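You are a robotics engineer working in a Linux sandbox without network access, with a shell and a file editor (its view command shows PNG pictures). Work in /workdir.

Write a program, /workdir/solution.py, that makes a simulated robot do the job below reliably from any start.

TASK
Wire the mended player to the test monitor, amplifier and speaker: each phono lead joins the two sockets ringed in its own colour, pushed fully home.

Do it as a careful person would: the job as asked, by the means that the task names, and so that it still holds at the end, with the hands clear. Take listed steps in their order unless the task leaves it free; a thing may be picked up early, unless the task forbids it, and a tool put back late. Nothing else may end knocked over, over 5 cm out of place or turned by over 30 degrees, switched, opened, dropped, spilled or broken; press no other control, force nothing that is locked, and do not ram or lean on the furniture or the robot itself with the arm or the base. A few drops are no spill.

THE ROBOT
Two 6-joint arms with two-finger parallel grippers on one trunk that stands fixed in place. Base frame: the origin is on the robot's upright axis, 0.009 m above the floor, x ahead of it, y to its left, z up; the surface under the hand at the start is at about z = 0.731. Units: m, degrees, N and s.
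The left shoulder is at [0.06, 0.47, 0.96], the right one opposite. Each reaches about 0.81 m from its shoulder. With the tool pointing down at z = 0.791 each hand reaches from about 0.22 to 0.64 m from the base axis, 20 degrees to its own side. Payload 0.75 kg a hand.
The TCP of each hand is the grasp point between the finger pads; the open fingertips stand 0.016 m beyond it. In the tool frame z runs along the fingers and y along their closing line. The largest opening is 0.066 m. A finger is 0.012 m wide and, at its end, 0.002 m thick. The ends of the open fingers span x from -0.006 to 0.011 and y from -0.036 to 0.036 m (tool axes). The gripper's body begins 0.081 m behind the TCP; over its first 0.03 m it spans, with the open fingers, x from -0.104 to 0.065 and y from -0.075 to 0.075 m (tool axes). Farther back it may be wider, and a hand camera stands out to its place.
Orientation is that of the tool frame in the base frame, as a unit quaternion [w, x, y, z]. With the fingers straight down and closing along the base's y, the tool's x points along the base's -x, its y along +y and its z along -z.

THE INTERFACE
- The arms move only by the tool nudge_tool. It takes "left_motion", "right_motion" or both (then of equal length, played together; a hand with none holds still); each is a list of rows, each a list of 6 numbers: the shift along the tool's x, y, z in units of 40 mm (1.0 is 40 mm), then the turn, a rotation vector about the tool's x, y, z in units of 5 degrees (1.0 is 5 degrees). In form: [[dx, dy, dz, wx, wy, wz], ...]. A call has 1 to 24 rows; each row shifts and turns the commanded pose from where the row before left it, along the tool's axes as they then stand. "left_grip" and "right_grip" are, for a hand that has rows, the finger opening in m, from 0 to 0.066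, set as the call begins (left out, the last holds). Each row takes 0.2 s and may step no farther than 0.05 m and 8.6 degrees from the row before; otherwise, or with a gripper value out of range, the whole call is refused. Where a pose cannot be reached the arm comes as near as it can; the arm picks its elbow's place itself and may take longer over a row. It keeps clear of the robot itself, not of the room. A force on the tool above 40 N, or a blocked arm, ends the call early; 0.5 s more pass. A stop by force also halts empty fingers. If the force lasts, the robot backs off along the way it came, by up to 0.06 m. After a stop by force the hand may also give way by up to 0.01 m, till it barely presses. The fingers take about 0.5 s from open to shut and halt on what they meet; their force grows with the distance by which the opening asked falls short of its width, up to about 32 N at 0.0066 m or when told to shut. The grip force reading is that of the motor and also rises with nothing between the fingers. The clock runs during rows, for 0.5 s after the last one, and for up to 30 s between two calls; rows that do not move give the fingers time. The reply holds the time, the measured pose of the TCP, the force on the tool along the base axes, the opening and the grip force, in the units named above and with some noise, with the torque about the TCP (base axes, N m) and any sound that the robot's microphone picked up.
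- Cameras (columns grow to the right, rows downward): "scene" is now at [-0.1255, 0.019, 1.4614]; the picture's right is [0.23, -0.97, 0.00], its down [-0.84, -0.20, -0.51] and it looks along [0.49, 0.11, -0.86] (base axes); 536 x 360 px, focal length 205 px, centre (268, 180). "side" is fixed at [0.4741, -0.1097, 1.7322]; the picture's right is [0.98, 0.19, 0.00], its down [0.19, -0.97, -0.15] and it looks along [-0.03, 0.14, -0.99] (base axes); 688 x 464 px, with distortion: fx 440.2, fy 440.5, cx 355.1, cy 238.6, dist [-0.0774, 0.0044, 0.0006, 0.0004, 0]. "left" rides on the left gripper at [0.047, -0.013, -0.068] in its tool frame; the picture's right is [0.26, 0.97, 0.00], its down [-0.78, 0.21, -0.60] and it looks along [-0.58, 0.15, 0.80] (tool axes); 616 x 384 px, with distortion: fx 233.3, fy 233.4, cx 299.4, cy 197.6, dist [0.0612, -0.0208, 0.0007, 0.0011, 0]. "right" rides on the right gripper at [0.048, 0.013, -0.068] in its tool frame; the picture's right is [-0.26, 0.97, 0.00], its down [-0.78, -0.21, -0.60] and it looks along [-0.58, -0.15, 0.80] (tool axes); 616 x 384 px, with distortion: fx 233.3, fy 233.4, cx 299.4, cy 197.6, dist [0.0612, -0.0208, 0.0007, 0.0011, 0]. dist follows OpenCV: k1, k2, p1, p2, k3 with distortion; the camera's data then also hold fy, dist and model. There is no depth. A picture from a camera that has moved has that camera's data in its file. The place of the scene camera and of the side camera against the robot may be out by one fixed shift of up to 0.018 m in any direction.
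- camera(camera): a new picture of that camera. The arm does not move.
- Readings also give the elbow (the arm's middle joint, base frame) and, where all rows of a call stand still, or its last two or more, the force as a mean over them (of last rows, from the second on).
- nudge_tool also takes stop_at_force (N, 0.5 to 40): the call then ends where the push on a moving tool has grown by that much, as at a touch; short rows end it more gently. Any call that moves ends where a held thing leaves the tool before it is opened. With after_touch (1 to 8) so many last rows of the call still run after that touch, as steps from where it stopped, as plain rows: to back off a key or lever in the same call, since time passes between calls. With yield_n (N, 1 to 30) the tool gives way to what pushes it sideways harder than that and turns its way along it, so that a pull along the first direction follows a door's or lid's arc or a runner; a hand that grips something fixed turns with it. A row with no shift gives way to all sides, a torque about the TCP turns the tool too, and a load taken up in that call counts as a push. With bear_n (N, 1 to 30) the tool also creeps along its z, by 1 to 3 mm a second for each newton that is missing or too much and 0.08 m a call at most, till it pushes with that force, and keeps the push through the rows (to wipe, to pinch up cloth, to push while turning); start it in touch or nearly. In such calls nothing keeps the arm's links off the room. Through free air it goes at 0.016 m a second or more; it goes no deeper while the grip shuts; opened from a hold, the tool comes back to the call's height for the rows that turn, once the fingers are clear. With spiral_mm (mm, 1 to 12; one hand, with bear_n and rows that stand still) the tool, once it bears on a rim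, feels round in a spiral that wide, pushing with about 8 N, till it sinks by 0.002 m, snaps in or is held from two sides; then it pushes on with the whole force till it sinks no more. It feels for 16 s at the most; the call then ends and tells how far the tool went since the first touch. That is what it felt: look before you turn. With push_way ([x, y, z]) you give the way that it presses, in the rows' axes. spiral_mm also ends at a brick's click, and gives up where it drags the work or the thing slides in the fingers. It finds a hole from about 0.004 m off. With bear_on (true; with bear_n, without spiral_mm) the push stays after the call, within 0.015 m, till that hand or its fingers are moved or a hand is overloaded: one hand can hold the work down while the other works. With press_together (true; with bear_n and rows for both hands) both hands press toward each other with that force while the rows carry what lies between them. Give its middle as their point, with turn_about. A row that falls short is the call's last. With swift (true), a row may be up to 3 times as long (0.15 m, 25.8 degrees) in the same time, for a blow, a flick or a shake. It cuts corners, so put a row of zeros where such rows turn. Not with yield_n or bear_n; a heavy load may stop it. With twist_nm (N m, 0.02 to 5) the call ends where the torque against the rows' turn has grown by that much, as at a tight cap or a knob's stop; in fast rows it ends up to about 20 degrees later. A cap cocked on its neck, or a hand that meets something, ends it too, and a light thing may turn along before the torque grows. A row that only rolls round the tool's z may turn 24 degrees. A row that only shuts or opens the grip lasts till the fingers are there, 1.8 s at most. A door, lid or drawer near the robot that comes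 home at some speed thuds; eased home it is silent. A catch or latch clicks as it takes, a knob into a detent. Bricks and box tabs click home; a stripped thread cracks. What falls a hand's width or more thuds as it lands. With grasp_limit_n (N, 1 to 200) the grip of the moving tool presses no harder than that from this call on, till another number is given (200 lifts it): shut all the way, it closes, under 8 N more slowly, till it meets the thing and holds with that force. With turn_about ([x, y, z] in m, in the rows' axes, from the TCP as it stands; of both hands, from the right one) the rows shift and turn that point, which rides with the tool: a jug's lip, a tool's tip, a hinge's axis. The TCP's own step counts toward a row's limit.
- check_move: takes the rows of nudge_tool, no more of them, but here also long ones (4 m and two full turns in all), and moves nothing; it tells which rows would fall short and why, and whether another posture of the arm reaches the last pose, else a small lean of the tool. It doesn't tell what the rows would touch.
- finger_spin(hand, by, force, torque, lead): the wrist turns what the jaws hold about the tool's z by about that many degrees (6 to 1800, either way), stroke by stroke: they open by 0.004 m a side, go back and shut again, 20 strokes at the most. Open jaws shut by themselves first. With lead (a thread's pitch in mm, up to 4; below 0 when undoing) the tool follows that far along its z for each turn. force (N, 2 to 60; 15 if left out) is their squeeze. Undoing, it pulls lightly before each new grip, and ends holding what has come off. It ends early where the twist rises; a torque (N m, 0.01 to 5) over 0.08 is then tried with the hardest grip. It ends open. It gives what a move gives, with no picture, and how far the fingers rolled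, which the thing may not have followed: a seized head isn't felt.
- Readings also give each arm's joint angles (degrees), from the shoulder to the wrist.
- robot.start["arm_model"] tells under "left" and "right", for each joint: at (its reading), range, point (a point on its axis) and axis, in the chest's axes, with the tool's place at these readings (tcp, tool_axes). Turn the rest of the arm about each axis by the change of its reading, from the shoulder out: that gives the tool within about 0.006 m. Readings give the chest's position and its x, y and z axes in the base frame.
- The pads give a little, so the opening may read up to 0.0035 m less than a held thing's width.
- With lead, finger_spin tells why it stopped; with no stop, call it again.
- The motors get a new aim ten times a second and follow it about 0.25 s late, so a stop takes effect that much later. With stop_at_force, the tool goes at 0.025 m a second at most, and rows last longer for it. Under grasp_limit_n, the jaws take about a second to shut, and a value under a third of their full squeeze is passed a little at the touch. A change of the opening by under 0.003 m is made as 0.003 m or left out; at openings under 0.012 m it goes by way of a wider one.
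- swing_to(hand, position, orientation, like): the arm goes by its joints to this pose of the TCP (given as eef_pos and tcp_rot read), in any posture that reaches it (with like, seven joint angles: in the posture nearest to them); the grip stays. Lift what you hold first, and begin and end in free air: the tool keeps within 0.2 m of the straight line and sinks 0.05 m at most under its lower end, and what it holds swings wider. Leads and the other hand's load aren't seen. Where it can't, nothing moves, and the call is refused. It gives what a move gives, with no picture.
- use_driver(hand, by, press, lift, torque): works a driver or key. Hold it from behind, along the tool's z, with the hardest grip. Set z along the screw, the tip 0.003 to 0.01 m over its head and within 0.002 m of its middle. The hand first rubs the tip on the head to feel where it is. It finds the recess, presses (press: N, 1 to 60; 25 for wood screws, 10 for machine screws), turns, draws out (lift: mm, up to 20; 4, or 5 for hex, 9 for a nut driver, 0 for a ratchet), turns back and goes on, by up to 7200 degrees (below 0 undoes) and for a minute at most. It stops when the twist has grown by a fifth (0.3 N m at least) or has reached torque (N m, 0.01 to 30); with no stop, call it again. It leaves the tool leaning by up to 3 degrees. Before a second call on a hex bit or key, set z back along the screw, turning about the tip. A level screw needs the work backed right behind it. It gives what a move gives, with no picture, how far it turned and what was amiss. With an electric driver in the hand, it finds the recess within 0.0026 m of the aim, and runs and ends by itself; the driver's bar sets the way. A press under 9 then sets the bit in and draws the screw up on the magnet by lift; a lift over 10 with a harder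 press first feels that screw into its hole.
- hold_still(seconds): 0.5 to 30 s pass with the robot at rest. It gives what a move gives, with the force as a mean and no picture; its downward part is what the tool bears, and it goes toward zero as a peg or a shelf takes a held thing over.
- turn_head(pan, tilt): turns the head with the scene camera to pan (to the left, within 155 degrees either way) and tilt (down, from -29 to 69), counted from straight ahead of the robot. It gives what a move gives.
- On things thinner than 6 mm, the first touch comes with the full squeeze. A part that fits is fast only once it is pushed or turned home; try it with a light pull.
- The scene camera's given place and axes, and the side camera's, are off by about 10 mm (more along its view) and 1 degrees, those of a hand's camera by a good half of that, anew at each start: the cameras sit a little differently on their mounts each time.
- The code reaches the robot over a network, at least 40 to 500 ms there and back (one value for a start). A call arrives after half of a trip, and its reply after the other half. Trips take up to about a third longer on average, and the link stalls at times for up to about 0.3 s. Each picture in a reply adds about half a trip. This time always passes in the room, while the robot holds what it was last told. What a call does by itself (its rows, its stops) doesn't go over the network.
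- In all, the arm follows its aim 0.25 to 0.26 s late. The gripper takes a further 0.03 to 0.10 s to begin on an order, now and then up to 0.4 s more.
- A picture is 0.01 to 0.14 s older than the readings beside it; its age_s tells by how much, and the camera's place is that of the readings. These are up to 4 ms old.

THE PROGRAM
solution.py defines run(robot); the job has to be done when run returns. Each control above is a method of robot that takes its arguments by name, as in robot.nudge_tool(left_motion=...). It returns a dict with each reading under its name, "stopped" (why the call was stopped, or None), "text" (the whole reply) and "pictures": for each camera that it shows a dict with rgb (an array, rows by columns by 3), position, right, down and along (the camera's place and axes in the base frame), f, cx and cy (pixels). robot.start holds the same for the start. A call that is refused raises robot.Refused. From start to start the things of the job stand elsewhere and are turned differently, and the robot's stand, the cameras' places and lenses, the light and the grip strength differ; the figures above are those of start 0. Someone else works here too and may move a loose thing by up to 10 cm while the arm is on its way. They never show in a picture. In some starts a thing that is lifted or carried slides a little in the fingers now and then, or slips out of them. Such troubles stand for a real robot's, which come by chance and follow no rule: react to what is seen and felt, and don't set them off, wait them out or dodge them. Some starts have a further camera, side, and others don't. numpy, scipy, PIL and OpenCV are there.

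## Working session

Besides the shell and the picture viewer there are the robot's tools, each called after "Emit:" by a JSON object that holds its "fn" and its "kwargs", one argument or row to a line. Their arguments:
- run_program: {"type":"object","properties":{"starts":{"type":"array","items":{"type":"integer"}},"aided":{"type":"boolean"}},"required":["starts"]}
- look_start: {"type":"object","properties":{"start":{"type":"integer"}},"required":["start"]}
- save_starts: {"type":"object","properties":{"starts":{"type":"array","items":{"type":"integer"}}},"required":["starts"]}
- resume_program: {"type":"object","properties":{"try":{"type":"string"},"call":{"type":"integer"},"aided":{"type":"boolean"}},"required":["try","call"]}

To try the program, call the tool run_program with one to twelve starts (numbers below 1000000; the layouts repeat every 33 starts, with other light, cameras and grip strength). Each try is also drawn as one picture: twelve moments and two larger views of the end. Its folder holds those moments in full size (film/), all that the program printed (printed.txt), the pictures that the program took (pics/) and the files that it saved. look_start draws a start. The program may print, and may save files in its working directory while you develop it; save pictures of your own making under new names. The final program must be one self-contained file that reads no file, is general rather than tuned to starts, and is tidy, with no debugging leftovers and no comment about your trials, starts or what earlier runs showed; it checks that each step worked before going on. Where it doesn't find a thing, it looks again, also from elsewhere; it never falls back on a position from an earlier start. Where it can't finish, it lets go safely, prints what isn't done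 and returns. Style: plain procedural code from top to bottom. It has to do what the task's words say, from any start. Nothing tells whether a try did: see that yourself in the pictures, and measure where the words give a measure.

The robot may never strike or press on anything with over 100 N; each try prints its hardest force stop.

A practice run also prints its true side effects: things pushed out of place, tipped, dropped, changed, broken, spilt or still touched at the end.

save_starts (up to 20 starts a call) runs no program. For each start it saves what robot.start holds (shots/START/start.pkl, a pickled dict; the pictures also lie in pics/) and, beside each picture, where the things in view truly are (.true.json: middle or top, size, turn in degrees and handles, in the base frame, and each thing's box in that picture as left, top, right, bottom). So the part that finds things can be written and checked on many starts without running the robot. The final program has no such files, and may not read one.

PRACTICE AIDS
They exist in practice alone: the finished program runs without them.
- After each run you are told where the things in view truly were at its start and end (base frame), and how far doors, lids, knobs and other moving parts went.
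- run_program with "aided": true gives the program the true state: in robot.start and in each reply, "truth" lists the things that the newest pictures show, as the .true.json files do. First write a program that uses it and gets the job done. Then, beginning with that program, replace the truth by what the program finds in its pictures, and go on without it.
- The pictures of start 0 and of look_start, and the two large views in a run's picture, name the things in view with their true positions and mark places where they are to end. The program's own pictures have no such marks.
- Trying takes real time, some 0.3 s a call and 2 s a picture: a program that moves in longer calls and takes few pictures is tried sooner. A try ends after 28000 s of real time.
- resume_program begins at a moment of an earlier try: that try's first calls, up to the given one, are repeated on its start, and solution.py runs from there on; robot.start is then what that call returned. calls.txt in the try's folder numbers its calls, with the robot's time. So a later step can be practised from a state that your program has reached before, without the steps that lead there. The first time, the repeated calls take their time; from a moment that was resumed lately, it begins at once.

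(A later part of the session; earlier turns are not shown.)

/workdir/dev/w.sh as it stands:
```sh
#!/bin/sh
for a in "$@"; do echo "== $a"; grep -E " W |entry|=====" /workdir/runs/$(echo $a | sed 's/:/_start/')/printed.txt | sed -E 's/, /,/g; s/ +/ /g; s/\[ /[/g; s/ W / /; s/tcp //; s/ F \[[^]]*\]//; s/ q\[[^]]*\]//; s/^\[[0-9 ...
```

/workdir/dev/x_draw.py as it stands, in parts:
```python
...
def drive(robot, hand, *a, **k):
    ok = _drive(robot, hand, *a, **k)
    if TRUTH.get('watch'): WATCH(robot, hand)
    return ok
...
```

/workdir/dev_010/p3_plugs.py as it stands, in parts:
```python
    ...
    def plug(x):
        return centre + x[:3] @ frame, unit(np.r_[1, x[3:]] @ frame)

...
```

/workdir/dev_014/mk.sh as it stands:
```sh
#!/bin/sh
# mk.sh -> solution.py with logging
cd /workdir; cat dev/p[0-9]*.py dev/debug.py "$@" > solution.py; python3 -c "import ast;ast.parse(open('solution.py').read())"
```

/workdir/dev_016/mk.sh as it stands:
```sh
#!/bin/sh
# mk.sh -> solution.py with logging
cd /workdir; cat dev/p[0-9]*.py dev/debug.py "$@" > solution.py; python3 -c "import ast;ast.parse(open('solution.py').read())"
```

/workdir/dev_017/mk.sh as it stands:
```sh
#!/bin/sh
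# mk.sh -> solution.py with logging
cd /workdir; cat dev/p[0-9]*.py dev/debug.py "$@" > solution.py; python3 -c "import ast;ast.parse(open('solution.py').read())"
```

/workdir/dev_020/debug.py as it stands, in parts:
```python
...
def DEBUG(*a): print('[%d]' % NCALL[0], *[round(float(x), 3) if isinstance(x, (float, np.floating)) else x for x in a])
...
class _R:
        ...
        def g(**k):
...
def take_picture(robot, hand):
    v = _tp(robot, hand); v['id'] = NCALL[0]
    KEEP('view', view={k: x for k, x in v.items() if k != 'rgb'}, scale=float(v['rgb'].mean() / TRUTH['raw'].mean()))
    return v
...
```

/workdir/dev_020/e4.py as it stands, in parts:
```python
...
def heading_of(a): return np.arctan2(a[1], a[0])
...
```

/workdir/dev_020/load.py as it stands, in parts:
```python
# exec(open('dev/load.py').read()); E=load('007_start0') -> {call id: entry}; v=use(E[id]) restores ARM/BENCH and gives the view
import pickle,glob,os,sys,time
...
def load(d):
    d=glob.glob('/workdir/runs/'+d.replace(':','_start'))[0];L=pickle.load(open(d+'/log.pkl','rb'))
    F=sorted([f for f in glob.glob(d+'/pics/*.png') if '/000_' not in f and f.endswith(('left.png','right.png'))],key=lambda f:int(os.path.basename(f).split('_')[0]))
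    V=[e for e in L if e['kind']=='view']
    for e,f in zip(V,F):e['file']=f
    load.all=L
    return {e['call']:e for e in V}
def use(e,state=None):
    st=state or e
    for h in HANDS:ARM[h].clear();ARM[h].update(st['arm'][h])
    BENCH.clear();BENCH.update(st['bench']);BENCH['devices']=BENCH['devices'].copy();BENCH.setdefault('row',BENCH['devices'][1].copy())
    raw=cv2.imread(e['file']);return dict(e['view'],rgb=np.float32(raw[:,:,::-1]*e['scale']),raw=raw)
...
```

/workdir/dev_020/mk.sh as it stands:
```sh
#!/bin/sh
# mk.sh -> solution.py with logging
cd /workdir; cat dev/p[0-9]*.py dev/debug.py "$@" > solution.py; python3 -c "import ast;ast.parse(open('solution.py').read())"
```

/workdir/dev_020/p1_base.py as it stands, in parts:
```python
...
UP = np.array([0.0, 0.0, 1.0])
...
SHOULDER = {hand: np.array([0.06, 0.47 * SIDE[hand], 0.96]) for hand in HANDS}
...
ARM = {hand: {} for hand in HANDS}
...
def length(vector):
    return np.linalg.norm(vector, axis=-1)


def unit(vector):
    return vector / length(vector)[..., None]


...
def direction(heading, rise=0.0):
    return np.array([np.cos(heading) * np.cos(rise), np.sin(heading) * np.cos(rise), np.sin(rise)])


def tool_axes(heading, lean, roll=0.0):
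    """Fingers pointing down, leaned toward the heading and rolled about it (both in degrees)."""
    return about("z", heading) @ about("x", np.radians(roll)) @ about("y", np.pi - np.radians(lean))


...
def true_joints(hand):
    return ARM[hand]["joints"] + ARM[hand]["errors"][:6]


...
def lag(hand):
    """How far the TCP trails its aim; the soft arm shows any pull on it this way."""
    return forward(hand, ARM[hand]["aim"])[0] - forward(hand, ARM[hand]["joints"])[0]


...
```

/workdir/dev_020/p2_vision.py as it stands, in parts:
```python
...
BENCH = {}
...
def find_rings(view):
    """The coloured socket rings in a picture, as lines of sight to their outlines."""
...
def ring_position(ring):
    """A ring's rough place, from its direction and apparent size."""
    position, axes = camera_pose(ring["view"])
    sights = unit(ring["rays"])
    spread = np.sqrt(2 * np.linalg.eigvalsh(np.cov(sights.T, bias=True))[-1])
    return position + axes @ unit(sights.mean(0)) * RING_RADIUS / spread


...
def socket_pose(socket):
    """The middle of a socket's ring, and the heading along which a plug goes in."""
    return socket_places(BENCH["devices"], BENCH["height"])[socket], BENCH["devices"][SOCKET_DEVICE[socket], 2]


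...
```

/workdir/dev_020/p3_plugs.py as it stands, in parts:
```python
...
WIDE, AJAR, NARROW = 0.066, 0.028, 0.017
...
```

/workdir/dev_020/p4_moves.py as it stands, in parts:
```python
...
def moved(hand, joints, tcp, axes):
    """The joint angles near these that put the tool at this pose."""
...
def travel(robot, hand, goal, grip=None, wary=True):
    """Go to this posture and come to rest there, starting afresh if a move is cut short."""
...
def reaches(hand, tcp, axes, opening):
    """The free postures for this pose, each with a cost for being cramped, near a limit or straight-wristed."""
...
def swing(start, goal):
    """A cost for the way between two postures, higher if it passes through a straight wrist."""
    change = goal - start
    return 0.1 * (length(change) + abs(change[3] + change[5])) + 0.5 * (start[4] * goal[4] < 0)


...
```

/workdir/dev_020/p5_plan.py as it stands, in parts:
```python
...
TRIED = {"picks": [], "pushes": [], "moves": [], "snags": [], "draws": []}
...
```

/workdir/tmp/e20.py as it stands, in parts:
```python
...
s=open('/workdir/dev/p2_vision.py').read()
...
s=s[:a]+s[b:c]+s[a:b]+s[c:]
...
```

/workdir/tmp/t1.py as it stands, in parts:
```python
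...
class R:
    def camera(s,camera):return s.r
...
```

View /workdir/tmp/a.png

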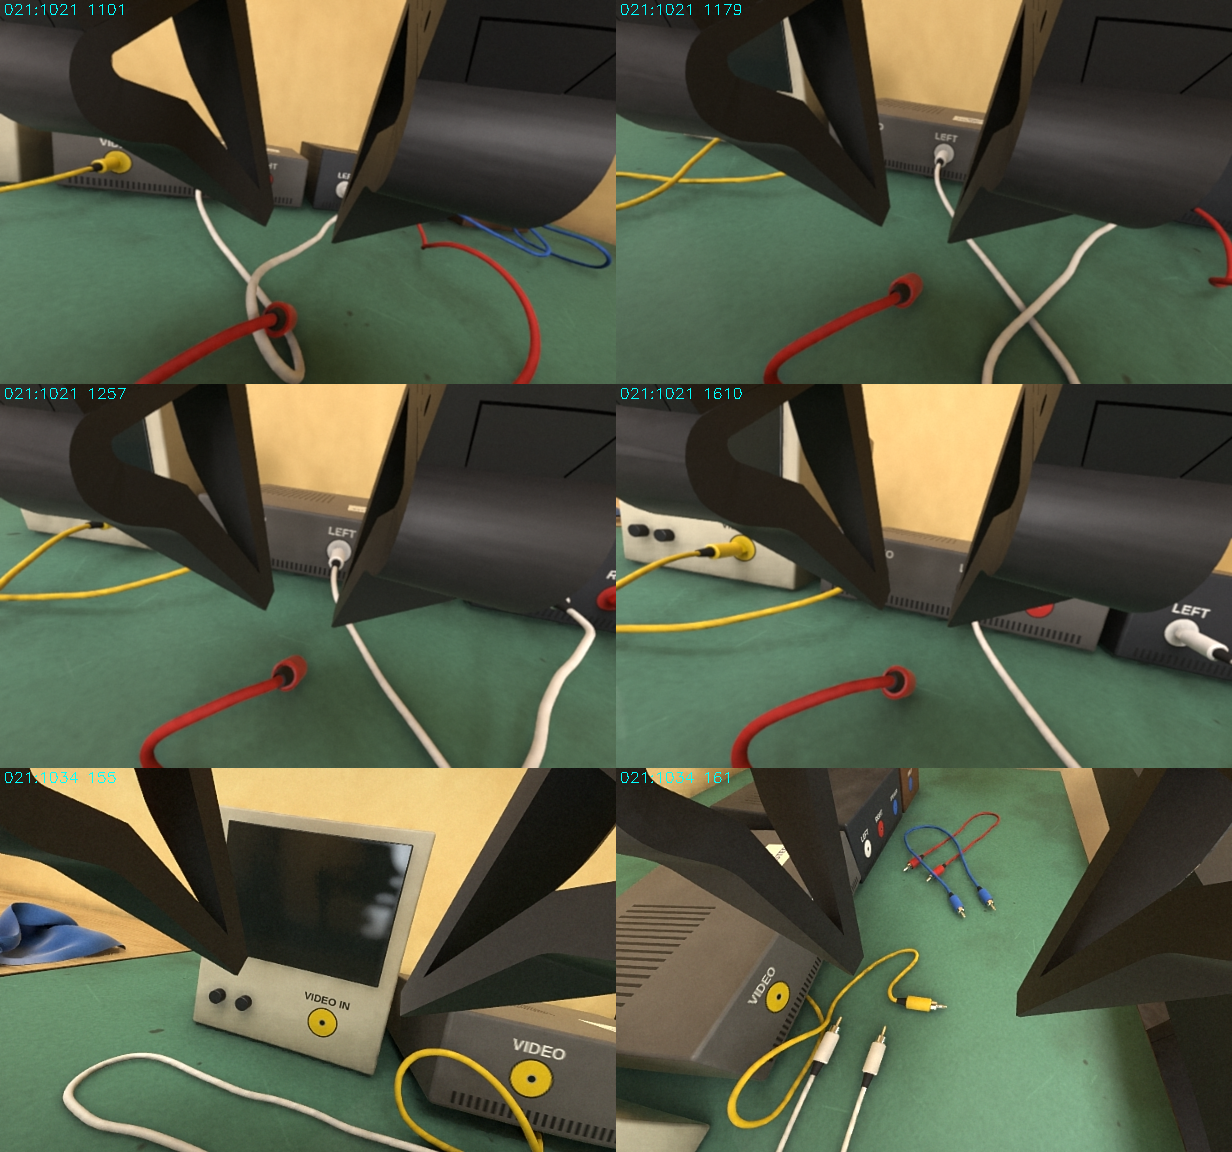

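```bash
cd /workdir && sed -n '/^def thin_image/,/^def fit_socket/p' dev/p3_plugs.py
```

```text
def thin_image(view, colour, size=41):
    """The strength of a colour in things that are less than so many pixels wide."""
    return cv2.morphologyEx(colour_image(view, colour).clip(0), cv2.MORPH_TOPHAT, np.ones((size, size)))


def seats(colour):
    """The middles of the plugs of this colour that are in their sockets."""
    poses = [socket_pose(socket) for socket in BENCH["filled"] if SOCKET_COLOUR[socket] == colour]
    return [place - SEATED * direction(yaw) for place, yaw in poses]


def behind_seated(eye, colour, point):
    """Whether a plug of this colour that is in its socket lies on the line of sight to the point."""
    return any(length(np.cross(seat - eye, unit(point - eye))) < 0.013 for seat in seats(colour))


def probe(image, view, plug, offsets):
    """An image's values at points ahead of, left of and above the middle of a lying plug."""
    points = plug["centre"] + np.array(offsets) @ plug_frame(plug["axis"])
    return sample(image, pixels(view, camera_pose(view), points)[None])[0]


def tail_score(view, plug):
    """How well a black sleeve and a cord show behind the barrel; next to nothing if there is no sleeve."""
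    light = probe(view["rgb"], view, plug, [[0.007, 0, 0], [-0.007, 0, 0], [-0.016, 0, 0.002], [-0.019, 0, 0.002]])
    barrel, sleeve = light.max(1).clip(0.01, 1).reshape(2, 2).sum(1)
    cord = probe(colour_image(view, plug["colour"]), view, plug,
                 list(itertools.product((-0.034, -0.04), np.linspace(-0.006, 0.006, 7), [-0.001])))
    return max(0.75 - sleeve / barrel, 0.01) * (0.2 + 5 * cord.reshape(2, -1).max(1).clip(0, 0.2).mean())


def colour_of(view, plug):
    """The colour of a barrel, if it has one. Glare makes any of them look a little white."""
    tints = [probe(colour_image(view, colour), view, plug, [[0.007, 0, 0], [-0.007, 0, 0]]).mean()
             - 0.2 * (colour == "white") for colour in COLOURS]
    return COLOURS[np.argmax(tints)] if max(tints) > 0.03 else None


def on_mat(view, plug):
    """Whether the green mat shows on at least one side of a barrel."""
    red, green, _ = probe(view["rgb"], view, plug, np.outer([-0.013, -0.01, 0.01, 0.013], [0, 1, 0])).T
    return any(green > 1.1 * red)


def crowding(view, plug):
    """From 0 to 1: how much of the leads lies where the fingers would go round a plug."""
    leads = np.float32(np.max([thin_image(view, colour) for colour in COLOURS], 0) > 0.1) * visible(view)
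    sides = list(itertools.product(np.linspace(-0.012, 0.009, 8), (-0.015, -0.012, 0.012, 0.015), [-0.002]))
    return min(6 * probe(leads, view, plug, sides).mean(), 1)


def find_plugs(view, colours):
    """The plugs of these colours that lie on the bench in this picture."""
    camera, grid = camera_pose(view), mat_grid(BARREL_RADIUS)
    spots = pixels(view, camera, grid)
    in_sight = sample(visible(view), spots) * (gap_to_devices(grid) > 0.004) * (unit(camera[0] - grid)[..., 2] > 0.4)
    frames = np.array([plug_frame(direction(heading)) for heading in np.radians(np.arange(0, 360, 6))])
    cross = np.array([[0.007, 0, 0], [-0.007, 0, 0], [0, 0.01, 0], [0, -0.01, 0]])
    sleeve = np.array([[-0.016, 0, 0.002], [-0.019, 0, 0.002]])
    plugs = []
    for colour in colours:
        thick = cv2.erode(sample(thin_image(view, colour), spots) * in_sight, np.ones((3, 3)))
        thick = cv2.GaussianBlur(thick.clip(0, 0.4), (0, 0), 2.5)
        for spot in grid[(thick > 0.05) & (thick == cv2.dilate(thick, np.ones((7, 7))))]:
            tints = sample(colour_image(view, colour), pixels(view, camera, spot + cross @ frames))
            light = sample(view["rgb"], pixels(view, camera, spot + sleeve @ frames)).max(2)
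            scores = tints.clip(0, 0.3) @ [1, 1, -1, -1] - light.clip(0, 1).sum(1)
            plug = fit_plug([(view, camera)], dict(colour=colour, centre=spot, axis=frames[scores.argmax(), 0], halo=0),
                            [0.01, 0.01, 0.0002, 0.5, 0.005, 0.03])
            plug = max(plug, dict(plug, axis=-plug["axis"]), key=lambda plug: tail_score(view, plug))
            if (plug["share"] > 0.6 and tail_score(view, plug) > 0.02 and on_mat(view, plug)
                    and colour_of(view, plug) == colour and not behind_seated(camera[0], colour, plug["centre"])
                    and probe(visible(view), view, plug, [*cross[:2], sleeve[0]]).all()):
                doubt = length(plug["centre"] - camera[0]) - 0.3 * (plug["share"] + tail_score(view, plug))
                plugs.append(dict(plug, doubt=doubt, crowded=crowding(view, plug), awkward=False))
    return plugs


def fit_in_space(shots, colour, centre):
    """A plug near this point that may lie any way, fitted in several pictures."""
    guesses = [dict(colour=colour, centre=centre, axis=direction(*angles), halo=0)
               for angles in itertools.product(np.arange(0, 3, 0.52), (-0.8, 0, 0.8))]
    spread = [0.005, 0.005, 0.005, 0.4, 0.4, 0.2]
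    plug = max((fit_plug(shots, guess, spread, (0.005, 0.003, 0.002, 0.001)) for guess in guesses),
               key=lambda fit: fit["share"] * (fit["centre"][2] > BENCH["table"] + 0.002))
    return max(plug, dict(plug, axis=-plug["axis"]), key=lambda end: sum(tail_score(view, end) for view, _ in shots))


def barrel_votes(view, colour, points):
    """1 for the points where a picture shows something of this colour that is as thick as a barrel."""
    camera, votes = camera_pose(view), []
    inside = cv2.distanceTransform(np.uint8(thin_image(view, colour) > 0.06), cv2.DIST_L2, 3)
    for layer in points:
        spots = pixels(view, camera, layer)
        radius = (sample(inside, spots) - 1) * length(layer - camera[0]) / view["lens"][0, 0]
        votes.append(np.interp(radius, [0.002, 0.005, 0.009, 0.012], [-0.2, 1, 1, 0]) * sample(visible(view), spots))
    return np.float16(votes)


def search_space(views, colour, known, least_tail):
    """A plug that is propped up or partly hidden, found where many views agree on it, as a list of one or none."""
    points = mat_grid(0)[::2, ::2] + np.arange(BARREL_RADIUS, 0.07, 0.004)[:, None, None, None] * UP
    votes = [barrel_votes(view, colour, points) for view in views]
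    total = np.float32(sum(votes)) * (gap_to_devices(points[0]) > 0.006)
    taken = [socket_pose(socket)[0] - [back, aside, 0] for socket in SOCKETS if SOCKET_COLOUR[socket] == colour
             for back in (0, SEATED) for aside in (-0.01, 0.01)]
    taken += [plug["centre"] for plug in known if plug["colour"] == colour]
    for _ in range(4):
        for place in taken:
            total *= length(points - place) > 0.02
        best = np.unravel_index(total.argmax(), total.shape)
        if total[best] < 1.1:
            break
        shots = sorted(((view, camera_pose(view)) for view, vote in zip(views, votes) if vote[best] > 0),
                       key=lambda shot: length(shot[1][0] - points[best]))[:3]
        plug = fit_in_space(shots, colour, points[best])
        DEBUG(" search", colour, plug["centre"] * 1000, plug["axis"], total.max(), plug["share"], [round(float(tail_score(view, plug)), 2) for view, _ in shots])
        if (plug["share"] > 0.5 and all(length(plug["centre"] - place) > 0.012 for place in taken)
                and any(on_mat(view, plug) and colour_of(view, plug) == colour for view, _ in shots)
                and np.mean([tail_score(view, plug) for view, _ in shots]) > least_tail):
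            plug["centre"][2] = max(plug["centre"][2], BENCH["table"] + BARREL_RADIUS)
            return [dict(plug, doubt=1, crowded=crowding(shots[0][0], plug), awkward=True)]
        taken.append(points[best])
    return []


def fit_socket(shots, socket, place, swivel=0.001):
```

```bash
cd /workdir
cat > dev/x_dir.py <<'E'


DIRS = dict(A=(0.22, 0, 0.97), B=(0.35, 0.6, 0.72), C=(0.7, 0, 0.7), D=(0.65, 0.6, 0.45), E=(0.22, 0, 0.97))
_gr = get_ready
def get_ready(robot):
    _gr(robot); import zlib
    TRUTH['order'] = ['BDC', 'CBD', 'DBC', 'EEE'][zlib.crc32(str(robot.start['left_eef_pos']).encode() + robot.start['pictures']['scene']['rgb'][:3].tobytes()) % 4]
_cd = choose_draw
def choose_draw(plugs):
    if TRIED['draws']: return None
    reds = sorted([p for p in plugs if p['colour'] == 'red'], key=lambda p: p['centre'][0])
    DEBUG(' entry of both', [(p['entry'], p['run']) for p in reds], TRUTH['order'])
    if TRUTH['order'][0] == 'E':
        reds[0]['entry'] = reds[1]['entry'] + [0.005, -0.065, 0]; reds[0]['run'] = 0.27; reds[1]['entry'] = None; reds[1]['run'] = 0.1
    return _cd(plugs)
def SPK(robot):
    t = [t for t in robot.camera(camera='scene')['truth'] + (TRUTH['all'] or []) if 'speaker' in t['name']]
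    return np.r_[np.array(t[0]['centre']) * 1000, t[0]['yaw'], t[0]['tilt']] if t else None
def draw_out(robot, hand, plug):
    arm = ARM[hand]; back = direction(BENCH['row'][2] + np.pi); across = direction(BENCH['row'][2] - np.pi / 2)
    for name in TRUTH['order']:
        way = unit(np.array(DIRS[name]) @ np.array([back, across, UP]))
        def pose(r):
            tcp = plug['entry'] + 0.03 * back + r * way
            return tcp, tool_axes(heading_of(tcp - SHOULDER[hand]), 28)
        r0 = plug['run'] - 0.045
        st = reaches(hand, *pose(r0), AJAR)
        if not st: DEBUG('  W', name, 'unreachable'); continue
        path = [min(st, key=lambda s: s[0] + swing(true_joints(hand), s[1]))[1]]
        travel(robot, hand, path[0], wary=False); s0 = None; ring0 = None; bad = False
        for r in np.arange(r0, r0 + 0.17, 0.012):
            path.append(moved(hand, path[-1], *pose(r)))
            drive(robot, hand, np.linspace(*path[-2:], 4)[1:] - arm['errors'][:6], pause=2)
            v = take_picture(robot, hand); s = SPK(robot)
            R = [ring_position(g) for g in find_rings(v) if g['colour'] == 'blue' and length(ring_position(g) - socket_pose(7)[0]) < 0.05]
            if R and ring0 is None: ring0 = R[0]
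            if s0 is None: s0 = s
            DEBUG('  W', name, '%.0f pull %.0f' % (r * 1000, lag(hand) @ way * 1000), None if s is None else (s - s0).round().astype(int).tolist(), 'ring', ((R[0] - ring0) * 1000).round().astype(int).tolist() if R else None)
            if s is not None and (s[4] > 13 or length((s - s0)[:2]) > 35): bad = True; break
        if not bad: DEBUG('  W FREE'); return
        drive(robot, hand, np.linspace(arm['aim'], path[0] - arm['errors'][:6], 20)[1:])
def put_back(*a): raise RuntimeError('done')
E
sh dev/mk.sh dev/x_draw.py dev/x_dir.py
```

```text
(no output)
```

Emit:
{"fn": "run_program", "kwargs": {
  "starts": [1003,13,79,46,112,145,178,211],
  "aided": true
}}

```text
start 1003: the program ran to its end; ended at 187 s after 111 calls; force stops 0; side effects: red phono a is still touched; picture: runs/023_start1003/film.png
truly, at the start (base frame, m): yellow phono lead middle [0.332, 0.154, 0.745]; yellow phono plug middle [0.322, 0.015, 0.748], turned 4.0 degrees; yellow phono plug middle [0.366, 0.019, 0.748], turned 1.0 degrees; white phono lead middle [0.438, 0.24, 0.745]; white phono plug middle [0.44, 0.101, 0.748], turned -169.0 degrees; white phono plug middle [0.483, 0.108, 0.748], turned 6.0 degrees; red phono lead middle [0.504, -0.282, 0.745]; red phono plug middle [0.43, -0.166, 0.748], turned 27.0 degrees; red phono plug middle [0.471, -0.146, 0.748], turned 23.0 degrees; blue phono lead middle [0.431, -0.293, 0.746]; blue phono plug middle [0.326, -0.199, 0.748], turned -141.0 degrees; blue phono plug middle [0.362, -0.174, 0.748], turned -143.0 degrees; test amplifier middle [0.623, -0.192, 0.786], turned -86.0 degrees; test monitor middle [0.583, 0.291, 0.839], turned -86.0 degrees; mended player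 middle [0.604, 0.062, 0.777], turned -86.0 degrees; test speaker middle [0.636, -0.382, 0.844], turned -86.0 degrees
truly, at the end (base frame, m): yellow phono lead middle [0.332, 0.154, 0.745]; yellow phono plug middle [0.322, 0.015, 0.748], turned 4.0 degrees; yellow phono plug middle [0.366, 0.019, 0.748], turned 1.0 degrees; white phono lead middle [0.438, 0.24, 0.745]; white phono plug middle [0.44, 0.101, 0.748], turned -169.0 degrees; white phono plug middle [0.483, 0.108, 0.748], turned 6.0 degrees; red phono lead middle [0.487, -0.311, 0.87]; red phono plug middle [0.429, -0.37, 1.099], turned -155.0 degrees; red phono plug middle [0.504, -0.163, 0.75], turned -176.0 degrees; blue phono lead middle [0.456, -0.297, 0.756]; blue phono plug middle [0.332, -0.24, 0.75], turned 80.0 degrees; blue phono plug middle [0.357, -0.217, 0.749], turned 37.0 degrees; test speaker middle [0.635, -0.38, 0.844], turned -87.0 degrees; test monitor middle [0.583, 0.291, 0.839], turned -86.0 degrees; blue cloth middle [0.495, 0.675, 0.763], its own corners [[0.628, 0.636, 0.743], [0.577, 0.708, 0.743], [0.426, 0.733, 0.743], [0.37, 0.585, 0.764]], 28% lying open; test amplifier middle [0.613, -0.186, 0.786], turned -91.0 degrees

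start 13: the program ran to its end; ended at 184 s after 116 calls; force stops 0; side effects: red phono a is still touched; picture: runs/023_start13/film.png
truly, at the start (base frame, m): yellow phono lead middle [0.332, 0.154, 0.741]; yellow phono plug middle [0.322, 0.015, 0.745], turned 4.0 degrees; yellow phono plug middle [0.366, 0.019, 0.745], turned 1.0 degrees; white phono lead middle [0.438, 0.24, 0.741]; white phono plug middle [0.44, 0.101, 0.745], turned -169.0 degrees; white phono plug middle [0.483, 0.108, 0.745], turned 6.0 degrees; red phono lead middle [0.504, -0.282, 0.741]; red phono plug middle [0.43, -0.166, 0.744], turned 27.0 degrees; red phono plug middle [0.471, -0.146, 0.745], turned 23.0 degrees; blue phono lead middle [0.431, -0.293, 0.742]; blue phono plug middle [0.326, -0.199, 0.745], turned -141.0 degrees; blue phono plug middle [0.362, -0.174, 0.745], turned -143.0 degrees; mended player middle [0.604, 0.062, 0.773], turned -86.0 degrees; test monitor middle [0.583, 0.291, 0.835], turned -86.0 degrees; test amplifier middle [0.623, -0.192, 0.782], turned -86.0 degrees
truly, at the end (base frame, m): yellow phono lead middle [0.332, 0.154, 0.741]; yellow phono plug middle [0.322, 0.015, 0.745], turned 4.0 degrees; yellow phono plug middle [0.366, 0.019, 0.745], turned 1.0 degrees; white phono lead middle [0.438, 0.24, 0.741]; white phono plug middle [0.44, 0.101, 0.745], turned -169.0 degrees; white phono plug middle [0.483, 0.108, 0.745], turned 6.0 degrees; red phono lead middle [0.486, -0.31, 0.865]; red phono plug middle [0.43, -0.369, 1.094], turned -152.0 degrees; red phono plug middle [0.504, -0.163, 0.746], turned 178.0 degrees; blue phono lead middle [0.456, -0.296, 0.753]; blue phono plug middle [0.331, -0.24, 0.746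], turned 81.0 degrees; blue phono plug middle [0.355, -0.216, 0.745], turned 39.0 degrees; test speaker middle [0.636, -0.38, 0.84], turned -87.0 degrees; test monitor middle [0.583, 0.291, 0.835], turned -86.0 degrees; blue cloth middle [0.495, 0.675, 0.759], its own corners [[0.628, 0.636, 0.739], [0.577, 0.708, 0.739], [0.426, 0.733, 0.739], [0.37, 0.585, 0.76]], 28% lying open; test amplifier middle [0.613, -0.186, 0.782], turned -91.0 degrees

start 79: the program ran to its end; ended at 193 s after 147 calls; force stops 0; side effects: red phono b is still touched; picture: runs/023_start79/film.png
truly, at the start (base frame, m): yellow phono lead middle [0.332, 0.154, 0.739]; yellow phono plug middle [0.322, 0.015, 0.742], turned 4.0 degrees; yellow phono plug middle [0.366, 0.019, 0.742], turned 1.0 degrees; white phono lead middle [0.438, 0.24, 0.739]; white phono plug middle [0.44, 0.101, 0.742], turned -169.0 degrees; white phono plug middle [0.483, 0.108, 0.742], turned 6.0 degrees; red phono lead middle [0.504, -0.282, 0.739]; red phono plug middle [0.43, -0.166, 0.742], turned 27.0 degrees; red phono plug middle [0.471, -0.146, 0.742], turned 23.0 degrees; blue phono lead middle [0.431, -0.293, 0.74]; blue phono plug middle [0.326, -0.199, 0.742], turned -141.0 degrees; blue phono plug middle [0.362, -0.174, 0.742], turned -143.0 degrees; test monitor middle [0.583, 0.291, 0.833], turned -86.0 degrees; mended player middle [0.604, 0.062, 0.771], turned -86.0 degrees; test amplifier middle [0.623, -0.192, 0.78], turned -86.0 degrees
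truly, at the end (base frame, m): yellow phono lead middle [0.332, 0.154, 0.739]; yellow phono plug middle [0.322, 0.015, 0.742], turned 4.0 degrees; yellow phono plug middle [0.366, 0.019, 0.742], turned 1.0 degrees; white phono lead middle [0.438, 0.24, 0.739]; white phono plug middle [0.44, 0.101, 0.742], turned -169.0 degrees; white phono plug middle [0.483, 0.108, 0.742], turned 6.0 degrees; red phono lead middle [0.458, -0.414, 0.758]; red phono plug middle [0.452, -0.23, 0.743], turned 5.0 degrees; red phono plug middle [0.342, -0.488, 0.861], turned -142.0 degrees; blue phono lead middle [0.431, -0.293, 0.74]; blue phono plug middle [0.326, -0.199, 0.742], turned -140.0 degrees; blue phono plug middle [0.362, -0.175, 0.743], turned -137.0 degrees; test speaker middle [0.599, -0.433, 0.838], turned -48.0 degrees; test monitor middle [0.583, 0.291, 0.833], turned -86.0 degrees; blue cloth middle [0.495, 0.675, 0.757], its own corners [[0.628, 0.636, 0.737], [0.577, 0.708, 0.737], [0.426, 0.733, 0.737], [0.37, 0.585, 0.758]], 28% lying open; test amplifier middle [0.623, -0.192, 0.78], turned -86.0 degrees

start 46: the program ran to its end; ended at 247 s after 149 calls; force stops 0; side effects: red phono b is still touched; picture: runs/023_start46/film.png
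truly, at the start (base frame, m): yellow phono lead middle [0.332, 0.154, 0.746]; yellow phono plug middle [0.322, 0.015, 0.75], turned 4.0 degrees; yellow phono plug middle [0.366, 0.019, 0.75], turned 1.0 degrees; white phono lead middle [0.438, 0.24, 0.746]; white phono plug middle [0.44, 0.101, 0.75], turned -169.0 degrees; white phono plug middle [0.483, 0.108, 0.75], turned 6.0 degrees; red phono lead middle [0.504, -0.282, 0.747]; red phono plug middle [0.43, -0.166, 0.75], turned 27.0 degrees; red phono plug middle [0.471, -0.146, 0.75], turned 23.0 degrees; blue phono lead middle [0.431, -0.293, 0.747]; blue phono plug middle [0.326, -0.199, 0.75], turned -141.0 degrees; blue phono plug middle [0.362, -0.174, 0.75], turned -143.0 degrees; mended player middle [0.604, 0.062, 0.778], turned -86.0 degrees; test monitor middle [0.583, 0.291, 0.84], turned -86.0 degrees; test amplifier middle [0.623, -0.192, 0.787], turned -86.0 degrees
truly, at the end (base frame, m): yellow phono lead middle [0.332, 0.154, 0.746]; yellow phono plug middle [0.322, 0.015, 0.75], turned 4.0 degrees; yellow phono plug middle [0.366, 0.019, 0.75], turned 1.0 degrees; white phono lead middle [0.438, 0.24, 0.746]; white phono plug middle [0.44, 0.101, 0.75], turned -169.0 degrees; white phono plug middle [0.483, 0.108, 0.75], turned 6.0 degrees; red phono lead middle [0.458, -0.418, 0.766]; red phono plug middle [0.452, -0.234, 0.75], turned 1.0 degrees; red phono plug middle [0.34, -0.489, 0.869], turned -141.0 degrees; blue phono lead middle [0.431, -0.293, 0.748]; blue phono plug middle [0.326, -0.199, 0.75], turned -140.0 degrees; blue phono plug middle [0.362, -0.175, 0.75], turned -137.0 degrees; test speaker middle [0.597, -0.437, 0.846], turned -46.0 degrees; test monitor middle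 [0.583, 0.291, 0.84], turned -86.0 degrees; blue cloth middle [0.495, 0.675, 0.765], its own corners [[0.628, 0.636, 0.744], [0.577, 0.708, 0.744], [0.426, 0.733, 0.744], [0.37, 0.585, 0.766]], 28% lying open; test amplifier middle [0.623, -0.192, 0.787], turned -86.0 degrees

start 112: the program ran to its end; ended at 292 s after 177 calls; force stops 0; side effects: red phono b is still touched; picture: runs/023_start112/film.png
truly, at the start (base frame, m): yellow phono lead middle [0.332, 0.154, 0.738]; yellow phono plug middle [0.322, 0.015, 0.742], turned 4.0 degrees; yellow phono plug middle [0.366, 0.019, 0.742], turned 1.0 degrees; white phono lead middle [0.438, 0.24, 0.738]; white phono plug middle [0.44, 0.101, 0.742], turned -169.0 degrees; white phono plug middle [0.483, 0.108, 0.742], turned 6.0 degrees; red phono lead middle [0.504, -0.282, 0.739]; red phono plug middle [0.43, -0.166, 0.742], turned 27.0 degrees; red phono plug middle [0.471, -0.146, 0.742], turned 23.0 degrees; blue phono lead middle [0.431, -0.293, 0.739]; blue phono plug middle [0.326, -0.199, 0.742], turned -141.0 degrees; blue phono plug middle [0.362, -0.174, 0.742], turned -143.0 degrees; test amplifier middle [0.623, -0.192, 0.779], turned -86.0 degrees; test speaker middle [0.636, -0.382, 0.837], turned -86.0 degrees; mended player middle [0.604, 0.062, 0.77], turned -86.0 degrees; test monitor middle [0.583, 0.291, 0.832], turned -86.0 degrees
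truly, at the end (base frame, m): yellow phono lead middle [0.332, 0.154, 0.738]; yellow phono plug middle [0.322, 0.015, 0.742], turned 4.0 degrees; yellow phono plug middle [0.366, 0.019, 0.742], turned 1.0 degrees; white phono lead middle [0.438, 0.24, 0.738]; white phono plug middle [0.44, 0.101, 0.742], turned -169.0 degrees; white phono plug middle [0.483, 0.108, 0.742], turned 6.0 degrees; red phono lead middle [0.472, -0.354, 0.752]; red phono plug middle [0.453, -0.246, 0.742], turned 160.0 degrees; red phono plug middle [0.427, -0.308, 0.817], turned -142.0 degrees; blue phono lead middle [0.416, -0.287, 0.74]; blue phono plug middle [0.323, -0.194, 0.742], turned -141.0 degrees; blue phono plug middle [0.351, -0.161, 0.742], turned -158.0 degrees; test speaker middle [0.587, -0.396, 0.837], turned -68.0 degrees; test amplifier middle [0.623, -0.192, 0.779], turned -86.0 degrees; test monitor middle [0.583, 0.291, 0.832], turned -86.0 degrees; blue cloth middle [0.495, 0.675, 0.757], its own corners [[0.628, 0.636, 0.736], [0.577, 0.708, 0.736], [0.426, 0.733, 0.736], [0.37, 0.585, 0.758]], 28% lying open

start 145: the program ran to its end; ended at 228 s after 151 calls; force stops 0; side effects: red phono b is still touched; picture: runs/023_start145/film.png
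truly, at the start (base frame, m): yellow phono lead middle [0.332, 0.154, 0.734]; yellow phono plug middle [0.322, 0.015, 0.738], turned 4.0 degrees; yellow phono plug middle [0.366, 0.019, 0.738], turned 1.0 degrees; white phono lead middle [0.438, 0.24, 0.734]; white phono plug middle [0.44, 0.101, 0.738], turned -169.0 degrees; white phono plug middle [0.483, 0.108, 0.738], turned 6.0 degrees; red phono lead middle [0.504, -0.282, 0.735]; red phono plug middle [0.43, -0.166, 0.738], turned 27.0 degrees; red phono plug middle [0.471, -0.146, 0.738], turned 23.0 degrees; blue phono lead middle [0.431, -0.293, 0.735]; blue phono plug middle [0.326, -0.199, 0.738], turned -141.0 degrees; blue phono plug middle [0.362, -0.174, 0.738], turned -143.0 degrees; test monitor middle [0.583, 0.291, 0.828], turned -86.0 degrees; mended player middle [0.604, 0.062, 0.766], turned -86.0 degrees; test amplifier middle [0.623, -0.192, 0.775], turned -86.0 degrees; test speaker middle [0.636, -0.382, 0.833], turned -86.0 degrees
truly, at the end (base frame, m): yellow phono lead middle [0.332, 0.154, 0.734]; yellow phono plug middle [0.322, 0.015, 0.738], turned 4.0 degrees; yellow phono plug middle [0.366, 0.019, 0.738], turned 1.0 degrees; white phono lead middle [0.438, 0.24, 0.734]; white phono plug middle [0.44, 0.101, 0.738], turned -169.0 degrees; white phono plug middle [0.483, 0.108, 0.738], turned 6.0 degrees; red phono lead middle [0.458, -0.416, 0.754]; red phono plug middle [0.454, -0.23, 0.738], turned 7.0 degrees; red phono plug middle [0.34, -0.488, 0.858], turned -141.0 degrees; blue phono lead middle [0.431, -0.293, 0.736]; blue phono plug middle [0.326, -0.199, 0.738], turned -140.0 degrees; blue phono plug middle [0.362, -0.174, 0.738], turned -137.0 degrees; test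 speaker middle [0.597, -0.436, 0.833], turned -47.0 degrees; test monitor middle [0.583, 0.291, 0.828], turned -86.0 degrees; blue cloth middle [0.495, 0.675, 0.752], its own corners [[0.628, 0.636, 0.732], [0.577, 0.708, 0.732], [0.426, 0.733, 0.732], [0.37, 0.585, 0.754]], 28% lying open; test amplifier middle [0.623, -0.192, 0.775], turned -86.0 degrees

start 178: the program ran to its end; ended at 267 s after 150 calls; force stops 0; side effects: red phono b is still touched; picture: runs/023_start178/film.png
truly, at the start (base frame, m): yellow phono lead middle [0.332, 0.154, 0.737]; yellow phono plug middle [0.322, 0.015, 0.741], turned 4.0 degrees; yellow phono plug middle [0.366, 0.019, 0.741], turned 1.0 degrees; white phono lead middle [0.438, 0.24, 0.737]; white phono plug middle [0.44, 0.101, 0.741], turned -169.0 degrees; white phono plug middle [0.483, 0.108, 0.741], turned 6.0 degrees; red phono lead middle [0.504, -0.282, 0.738]; red phono plug middle [0.43, -0.166, 0.741], turned 27.0 degrees; red phono plug middle [0.471, -0.146, 0.741], turned 23.0 degrees; blue phono lead middle [0.431, -0.293, 0.738]; blue phono plug middle [0.326, -0.199, 0.741], turned -141.0 degrees; blue phono plug middle [0.362, -0.174, 0.741], turned -143.0 degrees; test amplifier middle [0.623, -0.192, 0.778], turned -86.0 degrees; test speaker middle [0.636, -0.382, 0.836], turned -86.0 degrees; test monitor middle [0.583, 0.291, 0.831], turned -86.0 degrees; mended player middle [0.604, 0.062, 0.769], turned -86.0 degrees
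truly, at the end (base frame, m): yellow phono lead middle [0.332, 0.154, 0.737]; yellow phono plug middle [0.322, 0.015, 0.741], turned 4.0 degrees; yellow phono plug middle [0.366, 0.019, 0.741], turned 1.0 degrees; white phono lead middle [0.438, 0.24, 0.737]; white phono plug middle [0.44, 0.101, 0.741], turned -169.0 degrees; white phono plug middle [0.483, 0.108, 0.741], turned 6.0 degrees; red phono lead middle [0.456, -0.421, 0.757]; red phono plug middle [0.454, -0.237, 0.741], turned 6.0 degrees; red phono plug middle [0.339, -0.489, 0.863], turned -166.0 degrees; blue phono lead middle [0.429, -0.293, 0.739]; blue phono plug middle [0.326, -0.199, 0.741], turned -140.0 degrees; blue phono plug middle [0.36, -0.172, 0.741], turned -139.0 degrees; test speaker middle [0.596, -0.439, 0.837], turned -45.0 degrees; test monitor middle [0.583, 0.291, 0.831], turned -86.0 degrees; blue cloth middle [0.495, 0.675, 0.756], its own corners [[0.628, 0.636, 0.735], [0.577, 0.708, 0.735], [0.426, 0.733, 0.735], [0.37, 0.585, 0.757]], 28% lying open; test amplifier middle [0.623, -0.192, 0.778], turned -86.0 degrees

start 211: the program ran to its end; ended at 168 s after 111 calls; force stops 0; side effects: red phono a is still touched; picture: runs/023_start211/film.png
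truly, at the start (base frame, m): yellow phono lead middle [0.332, 0.154, 0.752]; yellow phono plug middle [0.322, 0.015, 0.756], turned 4.0 degrees; yellow phono plug middle [0.366, 0.02, 0.756], turned 1.0 degrees; white phono lead middle [0.438, 0.24, 0.752]; white phono plug middle [0.44, 0.101, 0.756], turned -169.0 degrees; white phono plug middle [0.483, 0.108, 0.756], turned 6.0 degrees; red phono lead middle [0.505, -0.282, 0.753]; red phono plug middle [0.43, -0.166, 0.756], turned 27.0 degrees; red phono plug middle [0.471, -0.146, 0.756], turned 23.0 degrees; blue phono lead middle [0.431, -0.293, 0.754]; blue phono plug middle [0.326, -0.198, 0.756], turned -141.0 degrees; blue phono plug middle [0.362, -0.174, 0.756], turned -143.0 degrees; mended player middle [0.604, 0.062, 0.784], turned -86.0 degrees; test monitor middle [0.583, 0.291, 0.846], turned -86.0 degrees; test amplifier middle [0.623, -0.192, 0.793], turned -86.0 degrees
truly, at the end (base frame, m): yellow phono lead middle [0.332, 0.154, 0.752]; yellow phono plug middle [0.322, 0.015, 0.756], turned 4.0 degrees; yellow phono plug middle [0.366, 0.02, 0.756], turned 1.0 degrees; white phono lead middle [0.438, 0.24, 0.752]; white phono plug middle [0.44, 0.101, 0.756], turned -169.0 degrees; white phono plug middle [0.483, 0.108, 0.756], turned 6.0 degrees; red phono lead middle [0.488, -0.312, 0.879]; red phono plug middle [0.432, -0.372, 1.11], turned -155.0 degrees; red phono plug middle [0.505, -0.165, 0.757], turned -176.0 degrees; blue phono lead middle [0.457, -0.295, 0.764]; blue phono plug middle [0.334, -0.24, 0.757], turned 82.0 degrees; blue phono plug middle [0.357, -0.214, 0.756], turned 39.0 degrees; test speaker middle [0.636, -0.38, 0.851], turned -87.0 degrees; test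 monitor middle [0.583, 0.291, 0.846], turned -86.0 degrees; blue cloth middle [0.494, 0.675, 0.771], its own corners [[0.627, 0.636, 0.75], [0.577, 0.708, 0.75], [0.426, 0.733, 0.75], [0.37, 0.585, 0.772]], 28% lying open; test amplifier middle [0.613, -0.186, 0.794], turned -91.0 degrees
```

```bash
cd /workdir && for s in 1003 79 112; do echo "== $s"; grep -E "  W [A-F]|of both" runs/023_start$s/printed.txt | sed -E 's/^\[[0-9]+\] +(W )?//; s/, /,/g; s/pull //; s/\[0,0,0,0,0\]/0/' | tr '\n' ';'; echo; done; cat > tmp/d4.py <<'E'
exec(open('dev/load.py').read())
T=[]
for a in sys.argv[1:]:
    r,ks=a.split('=');E=load(r);ids=sorted(E)
    for k in map(int,ks.split(',')):
        v=use(E[ids[k]]);im=np.ascontiguousarray(v['raw'][::-1,::-1]);cv2.putText(im,f'{r} {ids[k]}',(3,14),0,0.5,(255,255,0),1);T.append(im)
T+=[0*T[0]]*(len(T)%2)
cv2.imwrite('tmp/a.png',np.vstack([np.hstack(T[i:i+2]) for i in range(0,len(T),2)]))
E
rm -f tmp/a.png; python3 tmp/d4.py 023:1003=-14,-1 023:79=-27,-10 023:112=-16,-1
```

```text
== 1003
entry of both [(None,0.4),(array([ 0.5,-0.3, 0.7]),np.float64(0.16999999999999993))] EEE;E 225 6 0 ring None;E 237 6 0 ring None;E 249 3 0 ring None;E 261 5 0 ring None;E 273 11 0 ring None;E 285 7 [-1,0,0,0,0] ring [0,0,0];E 297 12 [-1,1,0,0,0] ring [1,1,-2];E 309 9 [-1,2,0,-1,0] ring [2,4,-3];E 321 11 [-1,2,0,-1,0] ring [2,4,-4];E 333 8 [-1,2,0,-1,0] ring [2,4,-4];E 345 11 [-1,2,0,-1,0] ring [0,4,-1];E 357 11 [-1,2,0,-1,0] ring [1,5,-2];E 369 15 [-1,2,0,-1,0] ring [-1,5,0];E 381 15 [-1,2,0,-1,0] ring [2,5,-5];E 393 14 [-1,2,0,-1,0] ring [1,5,-2];FREE;
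== 79
entry of both [(None,0.4),(array([ 0.5,-0.3, 0.7]),np.float64(0.16999999999999993))] BDC;B 125 5 0 ring None;B 137 5 0 ring None;B 149 4 0 ring None;B 161 5 0 ring None;B 173 8 0 ring [0,0,0];B 185 9 0 ring [4,0,-3];B 197 10 [-3,-2,0,3,0] ring [-5,-7,2];B 209 10 [-7,-7,0,6,0] ring [-8,-17,1];B 221 11 [-11,-12,0,10,0] ring [-10,-28,1];B 233 10 [-15,-19,0,16,0] ring [-8,-42,-4];B 245 10 [-19,-27,0,22,0] ring None;B 257 10 [-22,-38,0,29,0] ring None;D 125 4 0 ring None;D 137 2 0 ring None;D 149 2 0 ring None;D 161 2 0 ring None;D 173 2 0 ring None;D 185 3 0 ring None;D 197 4 0 ring None;D 209 3 0 ring None;D 221 3 0 ring None;D 233 4 0 ring None;D 245 6 0 ring None;D 257 6 0 ring None;D 269 8 [0,-1,0,0,0] ring None;D 281 8 [-8,-7,0,4,0] ring None;D 293 8 [-15,-14,0,9,0] ring None;FREE;
== 112
entry of both [(None,0.4),(array([ 0.5,-0.3, 0.7]),np.float64(0.16999999999999993))] DBC;D 125 6 0 ring None;D 137 5 0 ring None;D 149 4 0 ring None;D 161 2 0 ring None;D 173 3 0 ring None;D 185 7 0 ring None;D 197 7 [-3,-3,0,3,0] ring None;D 209 7 [-7,-7,0,7,0] ring None;D 221 6 [-12,-12,0,11,0] ring None;D 233 7 [-16,-18,1,16,0] ring None;D 245 7 [-19,-23,1,20,0] ring None;D 257 8 [-23,-29,1,25,0] ring None;B 125 2 0 ring None;B 137 2 0 ring None;B 149 2 0 ring None;B 161 2 0 ring None;B 173 2 0 ring None;B 185 2 0 ring None;B 197 2 0 ring None;B 209 2 0 ring None;B 221 2 0 ring None;B 233 2 0 ring None;B 245 5 [0,0,1,0,0] ring None;B 257 8 [-2,-6,1,3,0] ring None;B 269 8 [-4,-21,1,13,0] ring None;B 281 8 [1,-35,4,19,4] ring None;C 125 4 0 ring None;C 137 4 [0,0,0,-1,0] ring None;C 149 4 [0,1,0,-1,0] ring None;C 161 4 [-2,4,0,-4,0] ring None;C 173 5 [-4,9,0,-7,0] ring None;C 185 4 [-6,14,1,-10,0] ring None;C 197 5 [-9,21,1,-15,0] ring None;C 209 5 [-12,31,1,-21,0] ring None;C 221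 5 [-21,43,1,-26,1] ring None;
```

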